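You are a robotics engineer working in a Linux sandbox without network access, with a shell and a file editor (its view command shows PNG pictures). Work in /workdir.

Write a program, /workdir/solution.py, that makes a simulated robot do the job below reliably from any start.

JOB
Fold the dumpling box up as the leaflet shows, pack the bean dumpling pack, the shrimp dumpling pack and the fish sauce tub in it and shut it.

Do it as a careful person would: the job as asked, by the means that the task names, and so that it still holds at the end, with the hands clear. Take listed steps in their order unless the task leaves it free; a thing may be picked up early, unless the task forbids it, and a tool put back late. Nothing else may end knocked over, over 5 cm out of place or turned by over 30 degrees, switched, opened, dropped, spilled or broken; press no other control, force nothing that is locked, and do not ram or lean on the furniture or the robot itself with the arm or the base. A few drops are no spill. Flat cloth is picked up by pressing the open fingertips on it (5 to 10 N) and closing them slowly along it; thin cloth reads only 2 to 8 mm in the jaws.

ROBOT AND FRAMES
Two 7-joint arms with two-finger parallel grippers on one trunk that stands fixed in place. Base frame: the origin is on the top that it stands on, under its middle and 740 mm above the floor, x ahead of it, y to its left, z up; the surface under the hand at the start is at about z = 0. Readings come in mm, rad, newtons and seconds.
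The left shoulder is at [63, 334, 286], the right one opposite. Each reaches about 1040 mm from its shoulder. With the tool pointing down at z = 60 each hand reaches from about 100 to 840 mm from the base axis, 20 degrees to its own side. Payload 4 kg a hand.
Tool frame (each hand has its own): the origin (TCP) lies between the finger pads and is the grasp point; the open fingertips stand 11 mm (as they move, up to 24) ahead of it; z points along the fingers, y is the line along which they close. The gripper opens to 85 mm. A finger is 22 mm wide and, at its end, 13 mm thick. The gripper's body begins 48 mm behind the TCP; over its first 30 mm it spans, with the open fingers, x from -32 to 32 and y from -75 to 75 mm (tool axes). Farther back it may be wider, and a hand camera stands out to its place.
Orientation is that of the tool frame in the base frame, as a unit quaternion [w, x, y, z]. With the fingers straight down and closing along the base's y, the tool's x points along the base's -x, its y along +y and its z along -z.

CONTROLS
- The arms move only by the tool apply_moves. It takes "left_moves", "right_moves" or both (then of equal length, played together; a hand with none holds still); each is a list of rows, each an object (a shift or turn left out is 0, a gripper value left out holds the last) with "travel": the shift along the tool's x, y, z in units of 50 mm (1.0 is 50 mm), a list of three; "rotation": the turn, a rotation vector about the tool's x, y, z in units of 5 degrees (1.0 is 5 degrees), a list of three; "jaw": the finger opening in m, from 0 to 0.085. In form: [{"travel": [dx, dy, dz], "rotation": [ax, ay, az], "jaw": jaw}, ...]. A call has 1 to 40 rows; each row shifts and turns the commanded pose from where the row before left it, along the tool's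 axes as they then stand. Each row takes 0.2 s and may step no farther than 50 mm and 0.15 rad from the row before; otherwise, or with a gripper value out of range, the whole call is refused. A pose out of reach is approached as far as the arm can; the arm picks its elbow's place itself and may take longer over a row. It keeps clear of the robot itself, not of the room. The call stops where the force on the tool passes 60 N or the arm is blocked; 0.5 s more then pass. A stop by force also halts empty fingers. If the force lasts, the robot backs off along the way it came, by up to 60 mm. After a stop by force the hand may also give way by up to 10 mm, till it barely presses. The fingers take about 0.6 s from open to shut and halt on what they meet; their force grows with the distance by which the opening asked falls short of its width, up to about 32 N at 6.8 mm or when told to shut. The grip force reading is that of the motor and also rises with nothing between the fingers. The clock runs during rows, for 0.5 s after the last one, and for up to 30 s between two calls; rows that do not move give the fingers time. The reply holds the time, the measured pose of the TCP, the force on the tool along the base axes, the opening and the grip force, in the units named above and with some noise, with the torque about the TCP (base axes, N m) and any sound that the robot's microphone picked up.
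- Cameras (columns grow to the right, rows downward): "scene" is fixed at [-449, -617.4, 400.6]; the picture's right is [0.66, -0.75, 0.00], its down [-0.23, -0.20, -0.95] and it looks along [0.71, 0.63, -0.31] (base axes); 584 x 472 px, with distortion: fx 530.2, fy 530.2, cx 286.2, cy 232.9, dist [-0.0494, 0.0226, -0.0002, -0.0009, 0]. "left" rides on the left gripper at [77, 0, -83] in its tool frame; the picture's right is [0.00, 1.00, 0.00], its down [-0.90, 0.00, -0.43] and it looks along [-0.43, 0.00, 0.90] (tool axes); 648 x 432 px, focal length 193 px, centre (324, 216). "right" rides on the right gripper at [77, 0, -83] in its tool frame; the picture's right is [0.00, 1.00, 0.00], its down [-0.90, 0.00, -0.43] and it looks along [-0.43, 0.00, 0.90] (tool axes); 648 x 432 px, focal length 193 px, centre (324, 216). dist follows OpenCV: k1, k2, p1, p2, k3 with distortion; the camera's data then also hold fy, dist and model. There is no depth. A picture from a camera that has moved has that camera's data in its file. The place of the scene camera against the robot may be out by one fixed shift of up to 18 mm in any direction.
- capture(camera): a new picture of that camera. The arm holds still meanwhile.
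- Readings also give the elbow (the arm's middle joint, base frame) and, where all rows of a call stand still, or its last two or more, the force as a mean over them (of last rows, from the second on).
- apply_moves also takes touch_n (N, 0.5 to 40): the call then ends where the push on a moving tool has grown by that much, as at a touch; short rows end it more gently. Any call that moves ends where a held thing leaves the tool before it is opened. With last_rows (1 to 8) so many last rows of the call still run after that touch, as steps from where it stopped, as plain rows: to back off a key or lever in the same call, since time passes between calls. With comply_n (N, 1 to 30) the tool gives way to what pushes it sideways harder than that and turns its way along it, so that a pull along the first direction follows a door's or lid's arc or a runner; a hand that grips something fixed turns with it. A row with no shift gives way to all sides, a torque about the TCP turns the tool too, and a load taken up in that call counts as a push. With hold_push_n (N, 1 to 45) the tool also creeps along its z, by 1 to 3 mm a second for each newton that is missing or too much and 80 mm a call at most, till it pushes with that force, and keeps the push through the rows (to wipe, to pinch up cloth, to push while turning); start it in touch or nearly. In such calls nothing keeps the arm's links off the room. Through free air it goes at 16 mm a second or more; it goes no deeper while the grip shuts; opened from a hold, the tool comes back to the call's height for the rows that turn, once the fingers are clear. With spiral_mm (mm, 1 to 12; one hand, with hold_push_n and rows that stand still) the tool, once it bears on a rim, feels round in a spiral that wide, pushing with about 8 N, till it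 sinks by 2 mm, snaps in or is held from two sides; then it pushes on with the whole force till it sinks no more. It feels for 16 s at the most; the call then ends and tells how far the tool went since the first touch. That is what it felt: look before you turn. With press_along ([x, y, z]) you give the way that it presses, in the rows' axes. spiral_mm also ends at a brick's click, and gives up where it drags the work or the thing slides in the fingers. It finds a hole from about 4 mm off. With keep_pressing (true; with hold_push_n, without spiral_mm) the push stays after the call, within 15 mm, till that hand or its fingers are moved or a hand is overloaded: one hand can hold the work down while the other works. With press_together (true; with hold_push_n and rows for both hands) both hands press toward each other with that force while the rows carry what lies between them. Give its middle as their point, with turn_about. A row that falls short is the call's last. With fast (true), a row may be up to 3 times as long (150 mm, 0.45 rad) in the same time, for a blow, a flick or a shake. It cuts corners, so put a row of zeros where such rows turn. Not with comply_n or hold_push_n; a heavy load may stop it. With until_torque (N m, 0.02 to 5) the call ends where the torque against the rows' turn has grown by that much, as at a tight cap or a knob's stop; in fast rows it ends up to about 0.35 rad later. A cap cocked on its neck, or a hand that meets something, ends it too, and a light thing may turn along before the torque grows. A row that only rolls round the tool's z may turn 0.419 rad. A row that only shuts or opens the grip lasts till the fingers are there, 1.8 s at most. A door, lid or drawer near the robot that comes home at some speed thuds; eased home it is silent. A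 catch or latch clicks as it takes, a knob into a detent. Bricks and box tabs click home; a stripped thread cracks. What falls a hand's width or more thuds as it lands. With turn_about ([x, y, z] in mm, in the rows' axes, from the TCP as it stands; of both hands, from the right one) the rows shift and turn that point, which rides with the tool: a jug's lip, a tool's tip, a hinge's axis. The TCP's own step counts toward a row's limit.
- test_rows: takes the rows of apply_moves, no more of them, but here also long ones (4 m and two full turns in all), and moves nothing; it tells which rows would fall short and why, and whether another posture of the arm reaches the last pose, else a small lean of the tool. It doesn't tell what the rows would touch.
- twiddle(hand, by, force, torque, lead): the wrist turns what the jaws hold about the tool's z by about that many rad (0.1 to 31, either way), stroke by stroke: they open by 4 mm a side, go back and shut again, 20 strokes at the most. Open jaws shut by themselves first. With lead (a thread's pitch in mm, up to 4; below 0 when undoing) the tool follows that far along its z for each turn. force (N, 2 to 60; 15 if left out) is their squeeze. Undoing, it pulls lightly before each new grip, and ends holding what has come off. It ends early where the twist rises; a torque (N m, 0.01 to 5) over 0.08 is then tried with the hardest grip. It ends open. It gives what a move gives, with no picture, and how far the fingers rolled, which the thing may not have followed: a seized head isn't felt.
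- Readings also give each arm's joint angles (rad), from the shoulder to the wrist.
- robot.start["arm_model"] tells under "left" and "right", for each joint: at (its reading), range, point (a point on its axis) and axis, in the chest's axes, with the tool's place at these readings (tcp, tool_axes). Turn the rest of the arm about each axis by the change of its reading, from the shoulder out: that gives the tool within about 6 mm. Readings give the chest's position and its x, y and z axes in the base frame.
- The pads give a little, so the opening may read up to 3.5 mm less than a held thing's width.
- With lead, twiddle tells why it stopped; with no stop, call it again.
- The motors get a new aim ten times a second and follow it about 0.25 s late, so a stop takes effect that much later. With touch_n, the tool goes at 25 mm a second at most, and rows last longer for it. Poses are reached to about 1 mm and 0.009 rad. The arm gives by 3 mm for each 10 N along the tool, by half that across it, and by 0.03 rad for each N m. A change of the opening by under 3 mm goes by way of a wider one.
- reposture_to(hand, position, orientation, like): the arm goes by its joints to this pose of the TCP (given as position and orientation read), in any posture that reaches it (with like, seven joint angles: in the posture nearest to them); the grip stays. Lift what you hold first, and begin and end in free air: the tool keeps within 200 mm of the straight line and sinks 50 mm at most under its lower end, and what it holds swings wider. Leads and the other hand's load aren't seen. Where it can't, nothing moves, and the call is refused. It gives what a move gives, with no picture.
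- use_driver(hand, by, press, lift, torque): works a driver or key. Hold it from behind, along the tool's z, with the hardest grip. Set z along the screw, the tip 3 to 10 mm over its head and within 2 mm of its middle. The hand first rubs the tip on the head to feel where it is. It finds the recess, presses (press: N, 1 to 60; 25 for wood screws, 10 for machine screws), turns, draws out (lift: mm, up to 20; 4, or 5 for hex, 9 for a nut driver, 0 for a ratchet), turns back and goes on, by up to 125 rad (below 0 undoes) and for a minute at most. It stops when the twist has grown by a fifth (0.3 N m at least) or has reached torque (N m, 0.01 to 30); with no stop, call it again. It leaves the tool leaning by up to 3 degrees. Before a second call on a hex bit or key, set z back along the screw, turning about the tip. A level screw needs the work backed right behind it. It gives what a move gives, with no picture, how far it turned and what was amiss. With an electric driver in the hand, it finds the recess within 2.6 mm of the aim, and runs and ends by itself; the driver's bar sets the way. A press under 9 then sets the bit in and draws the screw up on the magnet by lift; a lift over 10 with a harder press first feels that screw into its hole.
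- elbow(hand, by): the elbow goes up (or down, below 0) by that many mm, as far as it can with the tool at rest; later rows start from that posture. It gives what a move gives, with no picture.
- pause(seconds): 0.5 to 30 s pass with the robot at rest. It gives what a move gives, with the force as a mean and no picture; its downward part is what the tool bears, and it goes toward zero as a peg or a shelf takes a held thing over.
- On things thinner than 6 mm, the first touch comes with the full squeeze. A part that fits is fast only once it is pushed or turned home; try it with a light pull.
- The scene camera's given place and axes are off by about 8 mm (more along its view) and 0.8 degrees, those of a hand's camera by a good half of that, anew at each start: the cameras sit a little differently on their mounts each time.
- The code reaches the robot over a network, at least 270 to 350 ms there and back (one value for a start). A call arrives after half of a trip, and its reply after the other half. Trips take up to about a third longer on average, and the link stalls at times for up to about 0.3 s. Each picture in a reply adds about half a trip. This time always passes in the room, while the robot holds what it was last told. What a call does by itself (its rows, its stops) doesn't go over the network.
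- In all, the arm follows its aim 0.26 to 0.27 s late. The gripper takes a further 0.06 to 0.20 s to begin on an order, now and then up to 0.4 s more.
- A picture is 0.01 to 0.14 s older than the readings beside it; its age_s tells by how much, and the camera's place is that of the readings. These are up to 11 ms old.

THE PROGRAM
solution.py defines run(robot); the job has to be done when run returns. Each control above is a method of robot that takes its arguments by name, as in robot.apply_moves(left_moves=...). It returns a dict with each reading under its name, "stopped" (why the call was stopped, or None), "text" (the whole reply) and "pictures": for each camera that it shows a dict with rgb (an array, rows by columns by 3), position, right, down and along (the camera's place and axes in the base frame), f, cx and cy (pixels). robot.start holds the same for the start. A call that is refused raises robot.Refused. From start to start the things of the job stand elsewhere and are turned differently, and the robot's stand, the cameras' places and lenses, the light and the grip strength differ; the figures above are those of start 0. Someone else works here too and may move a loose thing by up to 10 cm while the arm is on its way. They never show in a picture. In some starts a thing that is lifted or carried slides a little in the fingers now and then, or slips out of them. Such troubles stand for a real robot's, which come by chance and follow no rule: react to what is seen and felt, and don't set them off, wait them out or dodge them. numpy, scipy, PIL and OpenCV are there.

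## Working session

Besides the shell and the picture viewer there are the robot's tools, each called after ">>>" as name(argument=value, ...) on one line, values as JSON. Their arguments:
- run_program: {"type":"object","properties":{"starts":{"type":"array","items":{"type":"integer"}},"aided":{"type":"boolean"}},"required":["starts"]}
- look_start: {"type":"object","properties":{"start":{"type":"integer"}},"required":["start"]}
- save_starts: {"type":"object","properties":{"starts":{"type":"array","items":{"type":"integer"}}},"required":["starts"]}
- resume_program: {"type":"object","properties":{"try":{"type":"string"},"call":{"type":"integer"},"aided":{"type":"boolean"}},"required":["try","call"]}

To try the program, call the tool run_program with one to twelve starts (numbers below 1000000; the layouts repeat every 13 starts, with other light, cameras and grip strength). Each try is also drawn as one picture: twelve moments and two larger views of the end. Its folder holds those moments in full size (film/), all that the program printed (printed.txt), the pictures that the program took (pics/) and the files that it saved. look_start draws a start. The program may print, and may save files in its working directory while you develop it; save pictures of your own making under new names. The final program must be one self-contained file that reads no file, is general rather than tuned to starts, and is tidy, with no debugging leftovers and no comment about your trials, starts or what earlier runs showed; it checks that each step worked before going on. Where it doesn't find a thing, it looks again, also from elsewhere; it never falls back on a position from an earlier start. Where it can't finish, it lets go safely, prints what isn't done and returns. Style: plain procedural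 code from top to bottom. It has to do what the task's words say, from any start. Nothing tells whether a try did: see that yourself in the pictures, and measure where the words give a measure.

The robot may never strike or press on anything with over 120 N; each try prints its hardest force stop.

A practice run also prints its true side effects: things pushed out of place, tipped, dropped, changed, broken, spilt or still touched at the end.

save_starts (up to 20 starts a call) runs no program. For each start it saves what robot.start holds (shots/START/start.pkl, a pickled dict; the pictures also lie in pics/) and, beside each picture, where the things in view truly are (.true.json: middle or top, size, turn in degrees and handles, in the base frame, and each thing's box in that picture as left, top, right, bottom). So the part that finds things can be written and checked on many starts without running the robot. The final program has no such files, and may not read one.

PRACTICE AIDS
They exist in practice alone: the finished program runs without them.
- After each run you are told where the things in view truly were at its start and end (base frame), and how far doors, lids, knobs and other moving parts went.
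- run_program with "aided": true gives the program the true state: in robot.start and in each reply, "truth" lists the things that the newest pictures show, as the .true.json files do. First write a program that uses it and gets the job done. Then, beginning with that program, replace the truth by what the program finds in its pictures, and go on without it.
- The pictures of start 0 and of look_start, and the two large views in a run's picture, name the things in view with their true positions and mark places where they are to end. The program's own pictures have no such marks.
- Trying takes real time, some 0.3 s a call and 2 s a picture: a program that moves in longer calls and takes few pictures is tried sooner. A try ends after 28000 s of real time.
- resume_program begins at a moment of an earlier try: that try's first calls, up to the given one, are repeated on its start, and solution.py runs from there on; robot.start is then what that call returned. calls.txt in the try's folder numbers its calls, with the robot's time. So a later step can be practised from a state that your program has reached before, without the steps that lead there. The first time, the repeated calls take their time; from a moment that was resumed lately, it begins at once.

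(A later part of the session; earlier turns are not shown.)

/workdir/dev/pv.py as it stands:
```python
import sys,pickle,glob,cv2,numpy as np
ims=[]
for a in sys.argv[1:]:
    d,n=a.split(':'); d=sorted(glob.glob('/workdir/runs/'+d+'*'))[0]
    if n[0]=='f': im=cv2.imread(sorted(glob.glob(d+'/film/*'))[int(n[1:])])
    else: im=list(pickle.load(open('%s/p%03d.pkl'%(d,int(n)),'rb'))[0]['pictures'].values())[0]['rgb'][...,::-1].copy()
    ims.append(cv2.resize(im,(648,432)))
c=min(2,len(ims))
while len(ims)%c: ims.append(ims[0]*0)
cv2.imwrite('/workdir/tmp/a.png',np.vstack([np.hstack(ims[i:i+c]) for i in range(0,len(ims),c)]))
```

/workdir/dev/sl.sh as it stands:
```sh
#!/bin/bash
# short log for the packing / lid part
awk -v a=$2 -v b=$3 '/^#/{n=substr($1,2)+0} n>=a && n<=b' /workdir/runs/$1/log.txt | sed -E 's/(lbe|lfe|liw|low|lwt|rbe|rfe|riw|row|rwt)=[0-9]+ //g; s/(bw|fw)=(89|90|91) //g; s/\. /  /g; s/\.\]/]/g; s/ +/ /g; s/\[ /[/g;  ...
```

```bash
cd /workdir && S='s/ (rbe|rfe|riw|row|rwt|bw|lbe|llw|rlw)=[-0-9]+//g; s/fold_sides\/(fold_side\/)?//'; sed -n 197,205p runs/063_start1021/log.txt | sed -E "$S" | cut -c1-200; sed -n 211p runs/063_start1021/log.txt; echo; for d in runs/056_* runs/063_*; do echo -n "${d:14} "; grep -E "fold_side/raise_side_wall" $d/log.txt | sed -n '8p;16p' | grep -oE "B\[[^]]*\] y[-0-9]+ t[0-9]+" | tr '\n' ' '; grep -E "fold_side/raise_side_wall" $d/log.txt | sed -n '2p;10p' | grep -oE " t[0-9]+ \|" | tr '\n' ' ';  grep -E "fold_side/roll_inner_wall " $d/log.txt | sed -n '1p;8p' | grep -oE "F\[[^]]*\]" | tr '\n' ' '; echo; done; python3 dev/pv.py 063_start1021:180 063_start1021:f10
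```

```text
#168 t414 seat_tabs fw=90 lfe=172 B[446. 344.   1.] y0 t0 | r [ -2.5 -82.5  36.2] e[ 1.9 -0.5  5.4] F[-0.4 -1.7  7. ] g6.5 ['heard: click, click']
#169 t417 grip fw=90 lfe=172 B[445. 344.   1.] y0 t0 | r [ -2.5 -82.6  36. ] e[ 1.9 -0.6  5.2] F[0.  0.1 0.1] g29.8 
#170 t419 fold_side fw=90 lfe=172 B[445. 344.   1.] y0 t0 | r [ -4.8 -81.7 148.5] e[-1.1  0.5 -1.5] F[-0.2 -0.3  0.5] g29.8 
  >> clicks 2
#171 t428 hold_front_wall fw=90 lfe=172 B[445. 344.   1.] y0 t0 | r [-68.5 -96.7 121.7] e[-14.  -31.7   1.7] F[0.2 0.1 0.6] g29.8 
#172 t429 hold_front_wall fw=90 lfe=172 B[445. 344.   1.] y0 t0 
#173 t431 hold_front_wall fw=90 lfe=172 B[445. 344.   1.] y0 t0 | r [-55.5 -56.6  50.3] e[-1.  -1.6 -1.7] F[ 0.2  0.4 -0.5] g29.8 
#174 t434 hold_front_wall/grip fw=89 lfe=172 B[445. 344.   1.] y0 t0 | r [-55.1 -56.7  50.6] e[-0.2 -1.1 -0.7] F[0.6 0.4 0.3] g1.9 
#175 t435 hold_front_wall fw=89 lfe=172 B[446. 345.   1.] y0 t0 | r [-54.6 -56.5  50.7] e[-4.1 -1.5 -1.3] F[-4.5 -5.3  1.4] g1.9 
  >> box [445.9 346.8  -0.3]

27 B[442. 344.   1.] y-1 t0 B[446. 346.   2.] y0 t0  t9 |  t10 | F[-0.5  0.   0.9] F[0.7 0.3 0.6] 
28 B[395. 398.   1.] y0 t0 B[396. 400.   4.] y0 t2  t10 |  t10 | F[ 0.2 -0.1 -0.1] F[-1.1 -1.2  1.8] 
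29 B[444. 346.   1.] y0 t0 B[446. 347.   1.] y0 t0  t9 |  t10 | F[-0.6 -0.7  1.2] F[-0.5  0.   1.8] 
30 B[443. 344.   1.] y-1 t0 B[446. 343.   3.] y0 t0  t9 |  t10 | F[-1.7 -0.2  1.4] F[0.2 0.7 1.8] 
31 B[445. 344.   2.] y0 t1 B[446. 344.   1.] y0 t0  t10 |  t10 | F[-0.3  0.1  0.8] F[-0.2  0.2  1.3] 
32 B[445. 345.   1.] y0 t0 B[446. 350.   1.] y0 t0  t7 |  t10 | F[-0.8  0.5  1.2] F[ 0.8 -0.1  1.1] 
33 B[445. 339.   1.] y0 t0 B[446. 342.   1.] y0 t0  t9 |  t9 | F[-0.3  0.   1.5] F[0.2 0.1 0.7] 
34 B[442. 344.   1.] y-1 t0 B[446. 346.   1.] y0 t0  t10 |  t10 | F[-0.6  0.1  1.4] F[0.6 0.5 0.5] 
35 B[443. 345.   1.] y-1 t0 B[446. 346.   1.] y0 t0  t10 |  t10 | F[-0.4 -0.3  1.5] F[-0.4  0.5  1.4] 
36 B[445. 345.   1.] y0 t0 B[446. 349.   2.] y0 t0  t10 |  t10 | F[-0.7  0.2  1.8] F[ 0.3 -0.3  1.1] 
37 B[443. 342.   1.] y-1 t0 B[445. 339.   2.] y0 t0  t9 |  t10 | F[-1.4  0.3  0.9] F[1.1 0.2 1.2] 
38 B[444. 344.   1.] y-1 t0 B[446. 346.   1.] y0 t0  t10 |  t10 | F[-1.1 -0.1  0.8] F[0.2 0.3 0.4] 
1014 B[444. 344.   1.] y-1 t0 B[446. 347.   1.] y0 t0  t10 |  t10 | F[ 0.3 -0.1  1.5] F[ 0.6 -2.1  0.5] 
1017 B[445. 344.   2.] y0 t0 B[445. 351.   1.] y0 t0  t10 |  t10 | F[ 0.3 -0.2  1.2] F[-1.2  0.4  1.1] 
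1021 B[444. 344.   1.] y-1 t0 B[446. 350.   7.] y0 t4  t10 |  t10 | F[-1.1  0.   1.5] F[-14.8   2.1   5.2] 
1027 B[445. 347.   1.] y0 t0 B[446. 349.   2.] y0 t1  t9 |  t8 | F[-1.1 -0.5  2. ] F[ 0.2  0.9 -0.1] 
1052 B[443. 345.   1.] y-1 t0 B[446. 346.   1.] y0 t0  t10 |  t10 | F[ 0.6 -0.5  1.3] F[0.2 0.2 0.5] 
1071 B[443. 344.   1.] y-1 t0 B[446. 348.   1.] y0 t0  t10 |  t10 | F[-0.4 -0.6  0.2] F[0.2 0.8 0.9] 
1090 B[445. 344.   1.] y0 t0 B[446. 347.   3.] y0 t1  t10 |  t10 | F[-0.5  0.2  1.6] F[-1.8 -1.   0.4] 
1094 B[394. 398.   1.] y0 t0 B[396. 399.   1.] y0 t0  t10 |  t10 | F[0.3 0.7 1.1] F[ 0.8 -0.2  1.3] 
```

View /workdir/tmp/a.png

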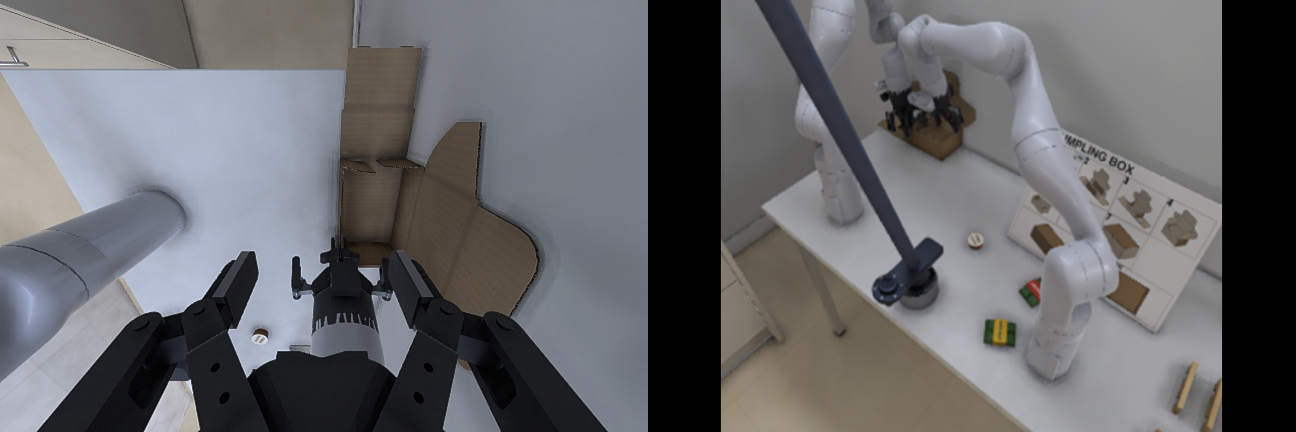

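```bash
cd /workdir && grep -n "MARK" runs/063_start1094/log.txt | tail -2; dev/sl.sh 063_start1094 205 250 200 | grep -vE "None 0.35|>> tub|lies_in_box B|pack_item B\[[0-9 ]*\] y0 t0 *$" | sed -E 's/ B\[[^]]*\] y0 t0//; s/ e\[[^]]*\]//; s/llw=1 //' | cut -c1-190 | head -60
```

```text
237:MARK 204 pack_items
451:MARK 340 fault
#205 park_right_hand | r [-61.9 -939.6 326.1] F[0.2 -0.4 0.2] g39.9 
#206 pack_item | l [-72.5 -174.8 228.6] F[-0.4 0.3 0.3] g85.4 
#207 find_items | l [-230.5 -541.3 235.9] F[0.1 0 -0.7] g85.4 
#208 find_items 
#209 PIC pack_items/pack_item/find_items ('bean', [114.0, -64.0, 9.0], -71.0, 0) ('shri', [121.0, -166.0, 9.0], -157.0, 0) ('fish', [9.0, -230.0, 9.0], -99.0, 0)
 >> bean dumpling pack [113.5 -64.7 -69.4] 1.0
 >> shrimp dumpling pack [120.5 -164.8 23.6] 1.0
 >> grasp (-0.10, (31.68), array([114.3, -66.9, 24.1, 110.6, 2.5, -6.6]), 7, 54)
 >> grasp (-0.10, (31.68), array([114.3, -66.9, 24.1, 110.6, 2.5, -6.6]), 7, 54)
#210 pick_up | l [-272 -479 121.6] F[-0.4 -0.3 -0.6] g85.4 
#211 PIC pack_items/pack_item/pick_up ('bean', [114.0, -64.0, 9.0], -71.0, 0) ('shri', [121.0, -166.0, 9.0], -157.0, 0) ('fish', [9.0, -230.0, 9.0], -99.0, 0)
 >> bean dumpling pack [113.3 -63.1 -71.6] 0.83
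 >> shrimp dumpling pack [120.2 -165.4 23.2] 1.0
 >> grasp (-0.10, (30.11), array([114.1, -65.3, 24.1, 108.4, 2.2, -6.6]), 7, 54)
#212 pick_up | l [-275.9 -471.6 68] F[-0 -0.1 -0.1] g85.4 
#213 pick_up | l [-278.5 -464.7 23.6] F[-0.1 -0.2 -0.2] g85.4 
#214 grip | l [-278.5 -465 23.9] F[0 -0.1 0.3] g53.5 
#215 pick_up | l [-276.4 -472.2 83.5] F[-0.1 0.1 -0.1] g53.5 
#216 pick_up | l [-213.4 -490.3 129.4] F[0.6 -0.3 -0.9] g53.5 
#217 pack_item | l [-128.1 -235.5 75.9] F[-0.8 0.5 -0.6] g45.6 ['stopped in row 23 (left hand): the held thing left the tool
#219 set_down | l [0 -0.2 109.9] F[0.1 0.4 -0.2] g45.7 
#220 lies_in_box | l [-25.8 -1.1 170.2] F[-0.3 0.1 0.9] g85.2 
#221 PIC pack_items/pack_item/lies_in_box ('bean', [230.0, 123.0, 9.0], 59.0, 0) ('shri', [121.0, -166.0, 9.0], -157.0, 0) ('fish', [9.0, -230.0, 9.0], -99.0, 0)
#222 lies_in_box | l [-34.1 0.1 169.9] F[0.1 -0.1 0] g85.2 
#223 PIC pack_items/pack_item/lies_in_box ('bean', [230.0, 123.0, 9.0], 59.0, 0) ('shri', [121.0, -166.0, 9.0], -157.0, 0) ('fish', [9.0, -230.0, 9.0], -99.0, 0)
#224 pack_item | l [-73.5 -175.7 230.7] F[-0.3 0 -0.2] g85.2 
#225 find_items | l [-223.7 -489.9 237.8] F[-0.1 0.2 -0] g85.2 
#226 PIC pack_items/pack_item/find_items ('bean', [230.0, 123.0, 9.0], 59.0, 0) ('shri', [121.0, -166.0, 9.0], -157.0, 0) ('fish', [9.0, -230.0, 9.0], -99.0, 0)
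 >> bean dumpling pack [232 123.6 60.3] 0.72
 >> shrimp dumpling pack [120.4 -164.5 22.6] 1.0
 >> grasp ((-40.54), (10.95), array([233.7, 122.6, 20.4, -29.7, 6.1, -3.5]), -7, 70)
 >> grasp ((-40.54), (10.95), array([233.7, 122.6, 20.4, -29.7, 6.1, -3.5]), -7, 70)
#227 pick_up | l [-149.9 -283.3 119] F[0.3 0.7 -0.1] g85.2 
#228 PIC pack_items/pack_item/pick_up ('bean', [230.0, 123.0, 9.0], 59.0, 0) ('shri', [121.0, -166.0, 9.0], -157.0, 0) ('fish', [9.0, -230.0, 9.0], -99.0, 0)
 >> bean dumpling pack [229 124.2 60.3] 1.0
 >> grasp ((-39.93), (11.56), array([230.6, 123.2, 20.4, -29.7, 6.1, -3.5]), -7, 70)
#229 pick_up | l [-157.9 -279.1 64.1] F[-0.1 -0.1 -1] g85.2 
#230 pick_up | l [-162.3 -276 20.7] F[0.2 0.1 -0.3] g85.2 
#231 grip | l [-162.4 -275.9 21.1] F[-0.1 -0 0.4] g70.2 
#232 pick_up | l [-157.2 -280.4 79.6] F[-0.2 -0 -0] g70.2 
#233 pick_up | l [-212.7 -489.6 129.2] F[-0.2 -0.3 -0.4] g70.2 
#234 put_aside | l [-212.4 -489.8 129.9] F[0.1 0.7 -0.1] g70.2 
#235 set_down | l [-199.8 -629.5 104.7] F[0.4 -0.5 -0.6] g70.2 
#236 set_down | l [-200.2 -630 34.2] F[-1.1 0.4 -0.8] g70.2 
#237 set_down | l [-199.8 -630 26.8] F[0.5 -0.2 -0.7] g70.2 ['stopped in row 5 (left hand): the force on the tool changed by as much as was asked
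#238 grip | l [-199.8 -630 26.8] F[-0.2 -0.1 0.2] g82.1 
#239 set_down | l [-199.9 -629.6 105.4] F[0.3 0.4 -0.4] g82.1 
#240 put_aside | l [-213.2 -489.6 201.4] F[0.4 -0.7 -0.1] g82.1 
#241 pack_item | l [-83.2 -191.7 230.2] F[-0.3 0.2 -0.1] g82.1 
#243 lies_in_box | l [-27.4 0.6 171.6] F[0.2 0.1 -0.5] g85.1 
#244 PIC pack_items/pack_item/lies_in_box ('bean', [191.0, -230.0, 9.0], 90.0, 0) ('shri', [121.0, -166.0, 9.0], -157.0, 0) ('fish', [9.0, -230.0, 9.0], -99.0, 0)
#245 lies_in_box | l [-36.6 0.3 170] F[0.2 -0.2 -0.4] g85.1 
#246 PIC pack_items/pack_item/lies_in_box ('bean', [191.0, -230.0, 9.0], 90.0, 0) ('shri', [121.0, -166.0, 9.0], -157.0, 0) ('fish', [9.0, -230.0, 9.0], -99.0, 0)
#247 pack_item | l [-73.3 -176.5 230.4] F[-0.3 -1 0] g85.1 
#248 find_items | l [-201.4 -600.2 240.4] F[0.2 -0.4 0.4] g85.1 
#249 PIC pack_items/pack_item/find_items ('bean', [191.0, -230.0, 9.0], 90.0, 0) ('shri', [121.0, -166.0, 9.0], -157.0, 0) ('fish', [9.0, -230.0, 9.0], -99.0, 0)
 >> bean dumpling pack [192 -230 -90] 0.99
 >> shrimp dumpling pack [120.5 -165.8 22.8] 0.96
 >> grasp ((-28.53), (22.96), array([193.9, -230 , 20.4, 0 , 7 , 0]), -7, 70)
 >> grasp ((-28.53), (22.96), array([193.9, -230 , 20.4, 0 , 7 , 0]), -7, 70)
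```

```bash
cd /workdir && wc -l src/*.py && cat src/a_head.py src/b_motion.py
```

```text
   59 src/a_head.py
  164 src/b_motion.py
  198 src/c_vision.py
  330 src/d_fold.py
  200 src/e_pack.py
  124 src/f_shut.py
   35 src/y_run.py
   46 src/z_dev.py
 1156 total
"""Folds the dumpling box, packs it and shuts it.

The wall behind the table serves as a third hand: the box is folded against it.
Lengths are in mm and angles in degrees. A hand's pose is [x, y, z, spin, lean x, lean y]: spin is the turn about
the upright (0: camera toward -x) and the lean is that of the wrist. Places on the box are (u, v, z), from the
middle of its floor, with u toward the lid and v to the left.
"""
import cv2
import numpy as np
from scipy.ndimage import map_coordinates
from scipy.optimize import least_squares
from scipy.spatial.transform import Rotation

SIGN = {'left': 1, 'right': -1}
OTHER = {'left': 'right', 'right': 'left'}
FORWARD = {'left': 360, 'right': 0}  # the spin at which a hand's camera looks toward the wall
ITEMS = {'bean dumpling pack': (70, 54), 'shrimp dumpling pack': (70, 54), 'fish sauce tub': (44, 44)}
ITEM_HEIGHT = 18
PITCH = 2.0          # the grid on which the table is searched for items
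DOWN = np.diag([-1.0, 1.0, -1.0])
SHOULDER = np.array([60.0, 330.0, 286.0])
LEAFLET = (225, 70)  # its stand keeps within this distance of the wall, and to the right of this y
TIP = 24             # how far the shut fingertips stand ahead of the tool's point

STATE = {}           # the robot, its last reply, the clicks heard and the wall's x
AIM = {}             # each hand's commanded pose
BOX = np.zeros(3)    # the box's x, y and turn
FOLDS = {}           # the angle of each panel that has been folded
PACKED = []          # the items that are in the box
MOUNT = np.zeros(6)  # how the left camera is off its given place and axes


def vec(*values):
    return np.array(values, float)


def sin(angle):
    return np.sin(np.radians(angle))


def cos(angle):
    return np.cos(np.radians(angle))


def turn(angle):
    return np.array([[cos(angle), -sin(angle)], [sin(angle), cos(angle)]])


def rotation(*vector):
    return Rotation.from_rotvec(np.radians(vector)).as_matrix()


def wrap(angle, period=360):
    return (angle + period / 2) % period - period / 2


def require(condition, fault):
    if not condition:
        raise RuntimeError(fault)


# ---------------------------------------------------------------- arms

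def axes(pose):
    return rotation(-pose[5], pose[4], 0) @ rotation(0, 0, pose[3]) @ DOWN


def pose_of(position, frame, near_spin):
    up = -frame[:, 2]
    slope = np.hypot(up[0], up[1])
    lean = up[:2] / max(slope, 1e-9) * np.degrees(np.arctan2(slope, up[2]))
    level = rotation(lean[1], -lean[0], 0) @ frame @ DOWN
    return np.r_[position, near_spin + wrap(np.degrees(np.arctan2(level[1, 0], level[0, 0])) - near_spin), lean]


def backed(pose, distance):
    """The pose drawn back along the fingers."""
    return np.r_[pose[:3] - distance * axes(pose)[:, 2], pose[3:]]


def moved(pose, x=0, y=0, z=0):
    return pose + vec(x, y, z, 0, 0, 0)


def at(u, v, z, spin=0, lean_u=0, lean_v=0, place=BOX):
    """The pose that has the tool's point at this spot of the box, or of another place."""
    return np.r_[place[:2] + turn(place[2]) @ [u, v], z, spin + place[2], turn(place[2]) @ [lean_u, lean_v]]


def tip_length(jaw):
    """The fingertips come forward as the jaws shut."""
    return TIP - 13 * (jaw / 85) ** 2.3


def tip_at(*spot, jaw=0, place=BOX):
    return backed(at(*spot, place=place), tip_length(jaw))


def touching(spot, normal, *attitude):
    """The pose in which the shut fingertips lie on a face of the box that has this outward normal."""
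    reach = abs(normal @ axes(vec(0, 0, 0, *attitude))[:, :2]) @ [11, 13]
    return tip_at(*spot + reach * normal, *attitude)


def wrist_from_shoulder(hand, pose):
    """How far the wrist is from the shoulder, and in which direction."""
    x, y, z = backed(pose, 310)[:3] - SHOULDER * [1, SIGN[hand], 1]
    return np.linalg.norm([x, y, z]), np.degrees(np.arctan2(y, x))


def call(control, **arguments):
    STATE['reply'] = getattr(STATE['robot'], control)(**arguments)
    STATE['clicks'] += STATE['reply']['text'].count('click')
    trace_call(control)  #DEV
    return STATE['reply']


def measured(hand):
    w, x, y, z = STATE['reply'][hand + '_orientation']
    joints = np.degrees(STATE['reply'][hand + '_joint angles'])
    near_spin = SIGN[hand] * (180 - joints[0] + joints[2] - joints[4] * cos(joints[5]) - joints[6])
    return pose_of(STATE['reply'][hand + '_position'], Rotation.from_quat([x, y, z, w]).as_matrix(), near_spin)


def force(hand):
    return vec(*(STATE['reply'].get(hand + '_mean force') or STATE['reply'][hand + '_wrist_force']))


def gap(hand):
    return STATE['reply'][hand + '_finger_gap']


def row(start, end):
    frame = axes(start)
    return {'travel': (frame.T @ (end[:3] - start[:3]) / 50).tolist(),
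            'rotation': (Rotation.from_matrix(frame.T @ axes(end)).as_rotvec(degrees=True) / 5).tolist()}


def in_steps(ways, step, rest):
    """Cuts the hands' ways into equally many short steps, and adds some that stand still."""
    corners = np.stack([np.vstack([AIM[hand], way]) for hand, way in ways.items()], 1)
    poses = []
    for start, end in zip(corners, corners[1:]):
        length, angle = np.linalg.norm((end - start).reshape(-1, 2, 3), axis=2).max(0)
        poses += list(np.linspace(start, end, 1 + int(np.ceil(max(length / step, angle / 8, 1))))[1:])
    return np.array(poses + poses[-1:] * rest)


def move(ways, jaw=None, step=40, rest=2, **options):
    """Takes one hand or both along their ways. Gives False where a touch that was asked for ended the move."""
    poses = in_steps(ways, step, rest)
    check_way(ways, poses, jaw)  #DEV
    while len(poses):
        rows = {}
        for hand, way in zip(ways, poses[:40].transpose(1, 0, 2)):
            rows[hand + '_moves'] = [row(start, end) for start, end in zip([AIM[hand], *way], way)]
            if jaw is not None:
                rows[hand + '_moves'][0]['jaw'] = jaw / 1000
        reply = call('apply_moves', **rows, **options)
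        if not reply['stopped'] and 'out of reach' not in reply['text']:
            AIM.update(zip(ways, poses[:40][-1]))
            poses = poses[40:]
            continue
        AIM.update({hand: measured(hand) for hand in ways})
        if 'held thing' not in str(reply['stopped']):
            require(reply['stopped'] and options, 'an arm could not go its way')
            return False
        nearest = np.argmin(np.linalg.norm(poses[:40] - [AIM[hand] for hand in ways], axis=(1, 2)))
        poses = in_steps(dict(zip(ways, poses[nearest:].transpose(1, 0, 2))), step, 0)
    for hand in ways:
        if rest > 1 and np.linalg.norm(force(hand)) < 1.5:
            AIM[hand] = moved(AIM[hand], *0.4 * (measured(hand) - AIM[hand])[:3])
    return True


def go(hand, way, **options):
    return move({hand: way}, **options)


def shift(hand, x=0, y=0, z=0, **options):
    return go(hand, moved(AIM[hand], x, y, z), **options)


def grip(hand, jaw):
    go(hand, AIM[hand], jaw=jaw, rest=4)


def take_posture(hand, pose):
    """Goes to the pose with the elbow up and the wrist's roll at the pose's spin."""
    heading = wrist_from_shoulder(hand, pose)[1]
    like = np.radians([-SIGN[hand] * heading, 23, 0, 103, 0, 52, 180 - SIGN[hand] * (pose[3] - heading)])
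    x, y, z, w = Rotation.from_matrix(axes(pose)).as_quat()
    reply = call('reposture_to', hand=hand, position=pose[:3].tolist(), orientation=[w, x, y, z], like=like.tolist())
    require(not reply['stopped'], 'an arm could not take its working posture')
    AIM[hand] = pose


def bear(hand, direction, newtons, first=0, most=10):
    """Goes on in that direction till the hand pushes with about that force, and gives the force."""
    direction = vec(*direction)
    stiffness = 3.0 if direction[2] else 1.7
    step, gone = first, 0
    for _ in range(6):
        shift(hand, *direction * step, step=5, rest=3)
        gone += step
        push = -force(hand) @ direction
        if abs(push - newtons) < 0.5 + 0.2 * newtons or gone >= most:
            break
        step = min(np.clip((newtons - push) / stiffness, -4, 4) + 0.7 * (push < 0.8), most - gone)
    return push


def press(hand, pose, newtons):
    """Sets the fingertips on the card and presses it to the table."""
    go(hand, moved(pose, z=14))
    go(hand, pose, step=6, rest=0)
    require(bear(hand, (0, 0, -1), newtons, newtons / 3, 14) > newtons / 3, 'the fingers found nothing to press on')


def look(hand='left'):
    reply = STATE['robot'].capture(camera=hand)
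    trace_picture(reply)  #DEV
    return make_view(reply['pictures'][hand], hand)
```

```bash
cd /workdir && cat src/d_fold.py
```

```text
# ---------------------------------------------------------------- getting ready

def get_ready():
    """Brings both hands up into their working posture."""
    for hand, y in (('right', -160), ('left', 150)):
        AIM[hand] = measured(hand)
        go(hand, [np.r_[300, side, 310, AIM[hand][3:]] for side in (AIM[hand][1], min(AIM[hand][1], y))], jaw=85)
    take_posture('right', vec(270, -330, 320, -180, 0, 0))
    take_posture('left', vec(280, 150, 280, 180, 0, 0))


def find_blank():
    """Looks at the blank from three sides, which also tells how the camera sits on its mount."""
    faces = box_faces(FOLDS)
    for height in (230, 270):
        views = []
        for x, y, spin in ((250, 190, 180), (230, 130, 90), (290, 200, 0)):
            go('left', vec(x, y, height, spin, 0, 0))
            views.append(look())
        guess = search(views[0], faces, vec(150, 190, 0), (144, 144, 60), (16, 16, 10))
        BOX[:], share = fit(views, faces, fit(views[:1], faces, guess)[0], calibrate=True)
        trace('blank', BOX, share, MOUNT)  #DEV
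        if share > 0.6:
            return
        MOUNT[:] = 0
    raise RuntimeError('the blank was not found')


def feel_wall():
    go('left', vec(350, 190, 210, 0, -25, 0), jaw=0)
    require(not shift('left', x=200, step=10, touch_n=3), 'no wall was found behind the table')
    pose = measured('left')
    STATE['wall'] = (pose[:3] + axes(pose) @ [-11, 0, TIP])[0]
    trace('wall', STATE['wall'])  #DEV
    go('left', vec(330, 190, 230, 0, -10, 0), jaw=85)


def find_box(pose):
    """Updates the box's place from that pose of the left hand, or from nearby, and gives the view."""
    for offset in ((0, 0, 0), (0, 20, 30), (-20, -20, 50)):
        go('left', moved(pose, *offset), jaw=85)
        view = look()
        place = spot_box(view, BOX)
        trace('box', place)  #DEV
        if place is not None:
            BOX[:] = place
            return view
    raise RuntimeError('the box was lost from sight')


def look_at_blank():
    return find_box(vec(STATE['wall'] - 190, 360, 240, 270, 0, 0))


def look_at_box():
    return find_box(vec(STATE['wall'] - 135, BOX[1] + 60, 240, 270, 0, 0))


def drag_blank():
    """Slides the blank square to the wall: first away from the leaflet, then till it nearly touches the wall.

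    It follows the fingers' twist only in part and only while it slides, so it is slid to and fro where it is askew.
    """
    goal = vec(STATE['wall'] - 152, 275)
    for attempt in range(8):
        look_at_blank()
        miss = goal - at(150, 0, 0)[:2]
        if abs(miss[0]) < 5 + attempt and abs(miss[1]) < 12 and abs(BOX[2]) < 2 + attempt:
            return
        go('left', vec(STATE['wall'] - 190, 480, 240, 270, 0, 0))
        go('right', [at(150, -20, AIM['right'][2], -180), at(150, 0, 100, -180)], jaw=85)
        press('right', at(150, 0, 13, -180), 14)
        start, end = AIM['right'], goal + np.clip(0.15 * miss, -3, 3)
        spots = [start[:2], vec(min(start[0], end[0]), end[1]), end] + [end - [60, 0], end] * round(abs(BOX[2]) / 8)
        gone = np.cumsum(np.linalg.norm(np.diff(spots, axis=0), axis=1))
        spins = np.interp(gone, [0, gone[-1]], [start[3], -180 - np.clip(0.6 * BOX[2], -8, 8)])
        go('right', [np.r_[spot, start[2], spin, 0, 0] for spot, spin in zip(spots[1:], spins)], step=20)
        shift('right', z=30)
        go('right', vec(STATE['wall'] - 250, 140, 150, -180, 0, 0))
    raise RuntimeError('the blank could not be brought to the wall')


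# ---------------------------------------------------------------- folding the tray

def lift_flap(hand, crease, out, length, spin, lean, last):
    """Folds a flat flap up to the last angle.

    The finger's side first carries the flap's edge up by friction, which leaves it a little open. Then the finger goes
    under it and sweeps it over.
    """
    inward = np.r_[-turn(BOX[2]) @ out, 0]
    edge, table = 0, abs(12 * sin(lean))

    def on_arc(angle, push=0, rise=0, radius=length):
        u, v = crease + vec(*out) * (radius * cos(angle) + 11 + edge - push)
        return tip_at(u, v, table + radius * sin(angle) + rise, spin, -out[1] * lean, out[0] * lean)

    go(hand, on_arc(0, -7, 50), jaw=0)
    for _ in range(3):
        go(hand, on_arc(0, -7, 10))
        go(hand, on_arc(0, -7), step=5, rest=0)
        bear(hand, (0, 0, -1), 2.5, 0.5, 8)
        table += AIM[hand][2] - on_arc(0)[2]
        go(hand, on_arc(0), step=4, rest=0)
        bear(hand, inward, 7.5, 3.5)
        edge -= (measured(hand) - on_arc(0))[:3] @ inward
        go(hand, [on_arc(angle, 4.5) for angle in range(0, 31, 5)], step=6, rest=3)
        carried = -force(hand) @ inward > 3
        go(hand, on_arc(30, -15), step=10, rest=0)
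        if carried:
            break
        edge = 0
    go(hand, [on_arc(0, -8, 1), on_arc(8, 3, -0.11 * length)], step=10, rest=0)
    go(hand, [on_arc(angle, 3, -0.135 * length) for angle in range(10, 65, 5)], step=6, rest=0)
    go(hand, [on_arc(angle, 0, 1, 0.75 * length) for angle in np.linspace(80, last, 9)], step=8)
    back = [on_arc(angle, 0, 4, 0.75 * length) for angle in np.linspace(last - 15, 90, 4)]
    go(hand, back + [on_arc(90, -15, 40)], step=15, rest=0)


def crease_back_ear(side):
    """Lays a back ear right over, so that it stays upright, while the other hand holds the back wall down."""
    for _ in range(3):
        if side == 'right':
            go('right', at(70, -150, 90, -270, -15))
            go('left', at(110, 60, 100, 180, 20, 10), jaw=0)
            press('left', tip_at(92, 40, 6, 180, 20, 10), 20)
            lift_flap('right', (80, -83.3), (0, -1), 48, -270, -15, 180)
            shift('left', z=70)
        else:
            go('left', at(95, 150, 100, 270, 20))
            go('right', at(85, -35, 110, -270, 0, -8), jaw=0)
            press('right', tip_at(85, -30, 3, -270, 0, -8), 20)
            lift_flap('left', (76, 83.3), (0, 1), 48, 270, -20, 180)
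            shift('right', z=90)
        shift('left', z=60, rest=0)
        go('right', at(40, -150, 150, -225))
        FOLDS[side + ' back ear'] = 90
        view = look_at_blank()
        if panel_angle(view if side == 'left' else look(side), side + ' back ear', range(0, 91, 15)) > 50:
            return
        drag_blank()
    raise RuntimeError(f'the {side} back ear would not stay up')


def crease_back_ears():
    crease_back_ear('right')
    crease_back_ear('left')


def raise_back_wall():
    """Turns the back wall up by its right ear and sets it against the wall, where the left hand holds the box down."""
    for _ in range(3):
        go('right', [at(90, -70, 120, -180, 15), at(106, -80, 76, -180, 24)], jaw=30)
        go('right', at(91, -82.5, 33, -180, 27))
        grip('right', 0)
        if gap('right') > 1:
            break
        go('right', backed(AIM['right'], 100), jaw=30)
        look_at_blank()
    require(gap('right') > 1, 'the right back ear could not be gripped')
    go('left', vec(STATE['wall'] - 160, 500, 240, 270, 0, 0))
    start, way = BOX.copy(), []
    for angle in np.linspace(5, 90, 18):
        x = min(STATE['wall'] - 64 + angle / 10 - 235 * cos(angle), start[0] + 4 * angle)
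        BOX[:] = x, np.interp(angle, [5, 50], [start[1], 305]), np.interp(angle, [0, 40], [start[2], 0])
        u, z = turn(angle) @ [37.5, 32] + [53.5, 1 + angle / 60]
        way.append(at(u, -82.5, z, -180, 27 - angle))
    go('right', way, step=10)
    FOLDS['back wall'] = 90
    look_at_box()
    go('left', [at(-70, 110, 200, 360, 0, 15), tip_at(-10, 30, 90, 360, -5, 26)], jaw=0)
    press('left', tip_at(-10, 12, 7, 360, -5, 26), 6)
    grip('right', 25)
    go('right', [at(5, -88, 100, -180, -50), at(-90, -130, 150, -180, -15)], step=25)
    floor = backed(AIM['left'], -TIP)[2] - 2.5
    go('left', [tip_at(-10, 12, floor, 360, -7, 13), tip_at(10, 12, floor, 360, -7, 13)], step=8)
    BOX[0] = STATE['wall'] - 54


def front_wall_pose(hand, u=-54.5, v=55, z=52, lean=8):
    return at(u, SIGN[hand] * v, z, SIGN[hand] * 270, -1.5, SIGN[hand] * lean)


def raise_front_wall():
    """Folds the front wall past upright. By it the right hand takes the box to where both arms reach it well."""
    bear('left', (0, 0, -1), 18, 3)
    approach = [at(-120, -110, 150, spin, 0, -10) for spin in (0, -270)] + [front_wall_pose('right', -70, 88, 125, 20)]
    for _ in range(3):
        go('right', at(-140, -62, 130, 0, 0, -15))
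        lift_flap('right', (-53.5, -62), (-1, 0), 68, 0, 22, 124)
        go('right', approach, jaw=60)
        go('right', front_wall_pose('right', -70, 62, 57, 20))
        go('right', front_wall_pose('right', -54.5, 62, 58, 20), jaw=0, step=4, rest=4)
        if gap('right') > 1:
            break
        go('right', approach[::-1], jaw=30)
    require(gap('right') > 1, 'the front wall did not come up')
    bear('left', (0, 0, -1), 3, -4)
    leftward = 345 + 1.1 * (500 - STATE['wall']) - BOX[1]
    move({hand: moved(AIM[hand], y=leftward) for hand in SIGN}, step=12)
    BOX[1] += leftward
    bear('right', (1, 0, 0), 7, 3, 16)
    go('left', backed(AIM['left'], 130))
    FOLDS['front wall'] = 90
    look_at_box()


def turn_front_ear(hand):
    """Sweeps a front ear right round with the open jaws and pinches it to the front wall; it then stays turned in."""
    go(hand, front_wall_pose(hand, -105, 115, 120), jaw=40)
    go(hand, front_wall_pose(hand, -105, 115))
    go(hand, [front_wall_pose(hand, u, v) for u, v in ((-85, 115), (-65, 110), (-54.5, 97), (-54.5, 57))], step=12)
    grip(hand, 0)
    require(gap(hand) > 3.5, f'the {hand} front ear did not turn in')
    go(hand, front_wall_pose(hand, -50.5, 57))
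    FOLDS[hand + ' front ear'] = 100


def hold_front_wall(hand):
    go(hand, [at(-100, SIGN[hand] * 160, 130, spin) for spin in (AIM[hand][3], SIGN[hand] * 270)]
       + [front_wall_pose(hand, v=65, z=120)], jaw=30)
    go(hand, front_wall_pose(hand))
    grip(hand, 0)
    require(gap(hand) > 1, 'the front wall could not be gripped')
    go(hand, front_wall_pose(hand, -50.5))


def let_go(hand):
    shift(hand, x=-3.5, rest=0)
    grip(hand, 40)
    go(hand, backed(AIM[hand], 75))


def raise_side_wall(hand):
    """The other hand tips the box, so that a finger gets under the side strip and can sweep it upright.

    The box stands a little off the wall meanwhile, so that the lid's wing leans back, out of the strip's way.
    """
    s, holder, spin = SIGN[hand], OTHER[hand], FORWARD[hand]
    level = AIM[holder]

    def tipped(angle):
        v, z = turn(angle) @ [85.5 + s * (level[1] - BOX[1]), level[2]]
        return vec(level[0] - 3, BOX[1] + s * (v - 85.5), z, level[3], level[4], level[5] - s * angle)

    def under(angle, back=0):
        lean, radius = np.interp(angle, [50, 88], [26, 18]), np.interp(angle, [40, 88], [100, 122])
        u = np.interp(angle, [45, 88], [-39.5, -35.5]) - 11 * cos(lean) - back
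        return tip_at(u, s * (99.5 + radius * cos(angle)), radius * sin(angle) - 20.5 - 11 * sin(lean),
                      spin, -lean, np.interp(angle, [40, 75], [8 * (s > 0), 0]))

    go(hand, [at(-100, s * 160, 130, AIM[hand][3]), at(-100, s * 160, 130, spin)], jaw=0)
    go(holder, [tipped(0), tipped(5), tipped(10)], step=8, rest=1)
    go(hand, [under(35, 35), under(19, 25)])
    go(hand, under(19), step=10, rest=1)
    move({hand: [under(25), under(31)], holder: [tipped(5), tipped(0)]}, step=8, rest=1)
    for back in (2, 6, 10):
        move({hand: under(36, back), holder: moved(level, x=-3 - back, z=-1.5)}, rest=0)
        go(hand, [under(angle, back) for angle in range(40, 89, 8)], step=14)
        if np.linalg.norm(force(hand)) < 6:
            move({hand: under(88), holder: moved(level, z=-1)}, step=5, rest=0)
            return
        go(hand, [under(angle, back) for angle in (72, 56, 40)], step=14, rest=0)
    raise RuntimeError(f'the {hand} side wall did not come up')


def astride(hand, outer_pad, z, jaw, tilt=0):
    """The jaws across a side wall, with the tip of the outer pad so far out and at that height."""
    v, z = vec(outer_pad, z) + turn(-tilt) @ [-jaw / 2, 0]
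    return tip_at(3, SIGN[hand] * v, z, FORWARD[hand], -18, SIGN[hand] * tilt, jaw=jaw)


def roll_inner_wall(hand):
    """One finger keeps the wall upright while the other rolls the strip over the ears and down inside."""
    go(hand, [astride(hand, v, z, 0) for v, z in ((85, 108), (65, 100), (61, 88), (64, 77))], step=10, rest=1)
    grip(hand, 64)
    stages = [(64, [(99, 77, 64), (101, 54, 64, 20)]), (60, [(88, 54, 60, 20), (88, 44, 60)]),
              (46, [(89, 38, 46)]), (34, [(89, 30, 34)]), (20, [(88, 26, 20)]), (4, [(84, 28, 4)])]
    for jaw, spots in stages:
        go(hand, [astride(hand, *spot) for spot in spots], jaw=jaw, step=6)
        if force(hand)[2] > (7 if jaw > 50 else 15):
            return False
    return gap(hand) > 5


def seat_tabs(hand):
    """Strokes the doubled wall downward between the fingers, more firmly each time, till both tabs have clicked."""
    for jaw in (4, 3, 2):
        go(hand, astride(hand, 82 + jaw / 2, 8, jaw), step=4, rest=3)
        if STATE['clicks'] >= 2:
            return True
        grip(hand, 12)
        go(hand, astride(hand, 88, 30, 12))
        grip(hand, jaw - 1)
    return STATE['clicks'] >= 2


def fold_side(hand):
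    raise_side_wall(hand)
    STATE['clicks'] = 0
    for _ in range(3):
        locked = roll_inner_wall(hand) and seat_tabs(hand)
        grip(hand, max(gap(hand), 30))
        shift(hand, z=150 - AIM[hand][2])
        trace('clicks', STATE['clicks'])  #DEV
        if locked:
            FOLDS.update({hand + ' wall': 90, hand + ' inner wall': 180, hand + ' front ear': 90})
            return
        go(hand, [astride(hand, 185, z, 0) for z in (150, 45)], jaw=0)
        go(hand, [astride(hand, v, z, 0) for v, z in ((140, 45), (103, 58), (100, 80))], step=12, rest=0)
    raise RuntimeError(f'the {hand} side wall did not lock')


def fold_front_ears():
    turn_front_ear('left')
    let_go('right')
    turn_front_ear('right')
    let_go('right')


def fold_sides():
    fold_side('right')
    hold_front_wall('right')
    let_go('left')
    look_at_box()
    fold_side('left')
    let_go('right')
    look_at_box()
```

```bash
cd /workdir && cat src/e_pack.py
```

```text
# ---------------------------------------------------------------- packing

def hand_points(jaw):
    """Points on the outside of a hand, with its camera and wrist, in the tool's frame."""
    tip = tip_length(jaw)
    plates = [(-11, 11, jaw / 2, tip), (-11, 11, jaw / 2 + 13, tip), (-14, 14, jaw / 2 + 30, -25), (-20, 20, 75, -50),
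              (-20, 20, 75, -80), (35, 97, 20, -68), (35, 97, 20, -115), (0, 78, 46, -160), (0, 78, 46, -195)]
    points = [(x, s * y, z) for x0, x1, y, z in plates for x in np.linspace(x0, x1, 3) for s in (-1, 1)]
    return np.array(points + [(48 * cos(a), 48 * sin(a), z) for z in range(-310, -100, 50) for a in range(0, 360, 30)])


def clearance(pose, others):
    """How far the open left hand stays from the right arm's base, the mast, the wall, the leaflet, the box and other items."""
    x, y, z = (hand_points(85) @ axes(pose).T + pose[:3]).T
    gaps = [np.hypot(x - SHOULDER[0], y + SHOULDER[1]) - np.interp(z, [170, 230], [50, 70]),
            np.hypot(x + 10, y) - 50, np.maximum(np.hypot(np.maximum(x - 30, 0), y) - 40, z - 120),
            STATE['wall'] - x - np.interp(z, [200, 280], [5, 35]),
            np.max([y - LEAFLET[1], (STATE['wall'] - LEAFLET[0] - x) * cos(30) + z * sin(30), z - 265], axis=0)]
    blocks = [(place, ITEMS[name], ITEM_HEIGHT) for name, place in others.items()]
    for place, size, height in blocks + [(BOX, (110, 174), 70)] * bool(FOLDS):
        outside = abs((np.c_[x, y] - place[:2]) @ turn(place[2])) - vec(*size) / 2
        gap_to_block = np.maximum(outside.max(1), z - height)
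        gaps.append(np.where(gap_to_block > 0, gap_to_block + 8, gap_to_block))
    return np.min(gaps)


def hub(spin, z=170):
    """A pose among the items in which the left hand can turn freely."""
    return vec(180, -90, z, spin, 0, 0)


def grasp_pose(place, level, spin, lean, width):
    """The hand round an item that lies at that level. In the box it has to lean to its camera's side."""
    return tip_at(0, 0, level + 3.5 + 11 * abs(sin(lean)), 0, -lean, jaw=width, place=place + [0, 0, spin])


def choose_grasp(name, items):
    """The grasp with the most room and the least lean (its pose, its lean and the width that it spans), or None."""
    others = {other: place for other, place in items.items() if other != name}
    options = []
    for spin in range(-360, 361, 15 if 'tub' in name else 90):
        width = ITEMS[name][spin % 180 == 0]
        for lean in (7, 13, 19, 25, 31, -7, -19, -31):
            pose = grasp_pose(items[name], 0, spin, lean, width)
            distance, heading = wrist_from_shoulder('left', pose)
            if 8 < pose[3] - heading < 352 and 280 < distance < 720:
                way = [*np.linspace(hub(pose[3]), backed(pose, 100), 4), backed(pose, 50), pose]
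                room = min(clearance(step, others) for step in way)
                options.append((min(room, 25) - 0.5 * abs(lean) - 20 * (lean < 0) - 0.4 * width, room, pose, lean, width))
    options = [option for option in options if option[1] > 0]
    trace('grasp', options and max(options, key=lambda option: option[0]))  #DEV
    return max(options, key=lambda option: option[0])[2:] if options else None


def spot_items(view, middle, reach):
    places = {name: spot_item(view, name, middle, reach) for name in ITEMS if name not in PACKED}
    return {name: place for name, place in places.items() if place is not None}


def slide_item(place, goal, top):
    """Slides an item toward the goal with the fingertips on its top."""
    def on_top(x, y):
        lean = np.interp(STATE['wall'] - x, [20, 110], [-18, 0]), np.interp(y, [-300, 100], [20, -12])
        return tip_at(x, y, top, 260, *lean, place=np.zeros(3))

    way = goal - place[:2]
    start, end = on_top(*place[:2]), on_top(*place[:2] + way * min(1, 80 / np.linalg.norm(way)))
    go('left', [moved(start, z=190 - top), moved(start, z=20)], jaw=0)
    go('left', start, step=6, touch_n=3)
    bear('left', (0, 0, -1), 4, 1, 8)
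    go('left', moved(end, z=AIM['left'][2] - start[2]), step=10, touch_n=10)
    shift('left', z=190 - top)


def find_items(name, attempt):
    """The places of the items on the table, from a view that shows the named one. Each attempt begins at another view.

    Where there is no room for the jaws round that item, it is first slid toward the open table.
    """
    viewpoints = [(160, -140, 0), (170, -90, 90), (190, -200, 200), (270, 110, 200), (270, 110, 0)]
    for x, y, spin in np.roll(viewpoints, -attempt, 0):
        go('left', vec(x, y, 240, spin, 0, 0), jaw=85)
        items = spot_items(look(), (170, -80), 310)
        if name in items:
            if choose_grasp(name, items):
                return items
            slide_item(items[name], vec(150, np.clip(items[name][1] - 60, -150, 120)), ITEM_HEIGHT)
    return None


def holds(width):
    return abs(gap('left') - width) < 5


def pick_up(name, items):
    """Takes a last look from just above the item and lifts it. Gives the grasp's lean and width, or None."""
    pose = choose_grasp(name, items)[0]
    go('left', [hub(AIM['left'][3], 200), hub(pose[3]), backed(pose, 100)], jaw=85)
    seen = spot_items(look(), items[name], 110)
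    grasp = name in seen and choose_grasp(name, {**items, **seen})
    if not grasp:
        go('left', hub(pose[3]))
        return None
    pose, lean, width = grasp
    if np.linalg.norm(backed(pose, 100) - AIM['left']) > 20:
        go('left', [hub(AIM['left'][3]), hub(pose[3])])
    go('left', [backed(pose, 100), backed(pose, 45)])
    if go('left', pose, step=5, touch_n=4):
        grip('left', width - 8)
    grasped = holds(width) and np.linalg.norm(AIM['left'] - pose) < 5
    go('left', backed(AIM['left'], 60), jaw=None if grasped else 85, step=15)
    go('left', [backed(pose, 100), hub(pose[3], 130)], step=25)
    return (lean, width) if grasped and holds(width) else None


def set_down(place, level, lean, width):
    """Lowers the held item onto what lies at that level and lets go, unless it was lost on the way."""
    pose = grasp_pose(place, level, 0, lean, width)
    go('left', moved(pose, z=85 - level))
    if holds(width):
        go('left', moved(pose, z=14), step=15, rest=0)
        go('left', pose, step=3, touch_n=3)
        grip('left', min(width + 12, 85))
        go('left', moved(pose, z=85 - level), step=20, rest=0)


def put_aside(name, items, lean, width):
    """Sets the held item down where the table is free."""
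    others = {other: place for other, place in items.items() if other != name}

    def room(spot):
        distances = [np.linalg.norm((spot - place)[:2]) - 80 for place in others.values()]
        return min([clearance(grasp_pose(spot, 0, 0, lean, width), others)] + distances)

    spot = max((vec(x, y, spin) for x in (120, 155, 190) for y in (-140, -185, -230) for spin in (0, 180)), key=room)
    go('left', hub(spot[2], 130), rest=0)
    set_down(spot, 0, lean, width)
    go('left', hub(spot[2], 200), rest=0)


def park_right_hand():
    go('right', [np.r_[300, min(AIM['right'][1], 190), 320, AIM['right'][3], 0, 0], vec(300, -200, 330, -180, 0, 0),
                 vec(330, -540, 330, -180, 0, 0)])


def clear_blank():
    """An item that lies on the blank is put on the table beside it."""
    for attempt in range(5):
        go('left', vec(250, 150, 240, 180, 0, 0), jaw=85)
        view = look()
        blank = silhouette(view, box_faces(FOLDS), BOX)
        on_blank = [name for name, place in spot_items(view, BOX, 300).items()
                    if sample(blank, project(view, vec(place[0], place[1], 2)[None])) > 0]
        if not on_blank:
            return
        park_right_hand()
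        items = find_items(on_blank[0], attempt)
        grasp = items and pick_up(on_blank[0], items)
        if grasp:
            put_aside(on_blank[0], items, *grasp)
    raise RuntimeError('the blank could not be cleared')


def lies_in_box(name, level):
    for u, spin in ((-25, 350), (-35, 270)):
        go('left', at(u, 0, 170, spin, -10), jaw=85)
        view = look()
        if any(spot_item(view, name, BOX, 45, z + ITEM_HEIGHT) is not None for z in np.arange(level, 0, -ITEM_HEIGHT)):
            return True
    return False


def pack_item(name):
    """Carries the item low over the table and stacks it in the box. One that slips away is searched for and taken again."""
    level = 2 + ITEM_HEIGHT * len(PACKED)
    for attempt in range(7):
        beside_box = vec(STATE['wall'] - 130, BOX[1] - 175, 230, 320, 0, 0)
        go('left', beside_box, rest=0)
        items = find_items(name, attempt)
        grasp = items and pick_up(name, items)
        if grasp and grasp[0] > 0:
            go('left', [hub(180, 75), vec(220, 110, 75, 230, 0, 0), moved(beside_box, z=-155), moved(beside_box, z=-110)], step=30, rest=0)
            set_down(at(3, 0, 0, 352)[[0, 1, 3]], level, max(10, min(grasp[0], 18 + level / 3)), grasp[1])
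        else:
            if grasp:
                put_aside(name, items, *grasp)
            go('left', [hub(180, 230), beside_box], rest=0)
        if lies_in_box(name, level):
            PACKED.append(name)
            return
    raise RuntimeError(f'the {name} could not be put in the box')


def pack_items():
    park_right_hand()
    for name in ITEMS:
        pack_item(name)
    look_at_box()
```

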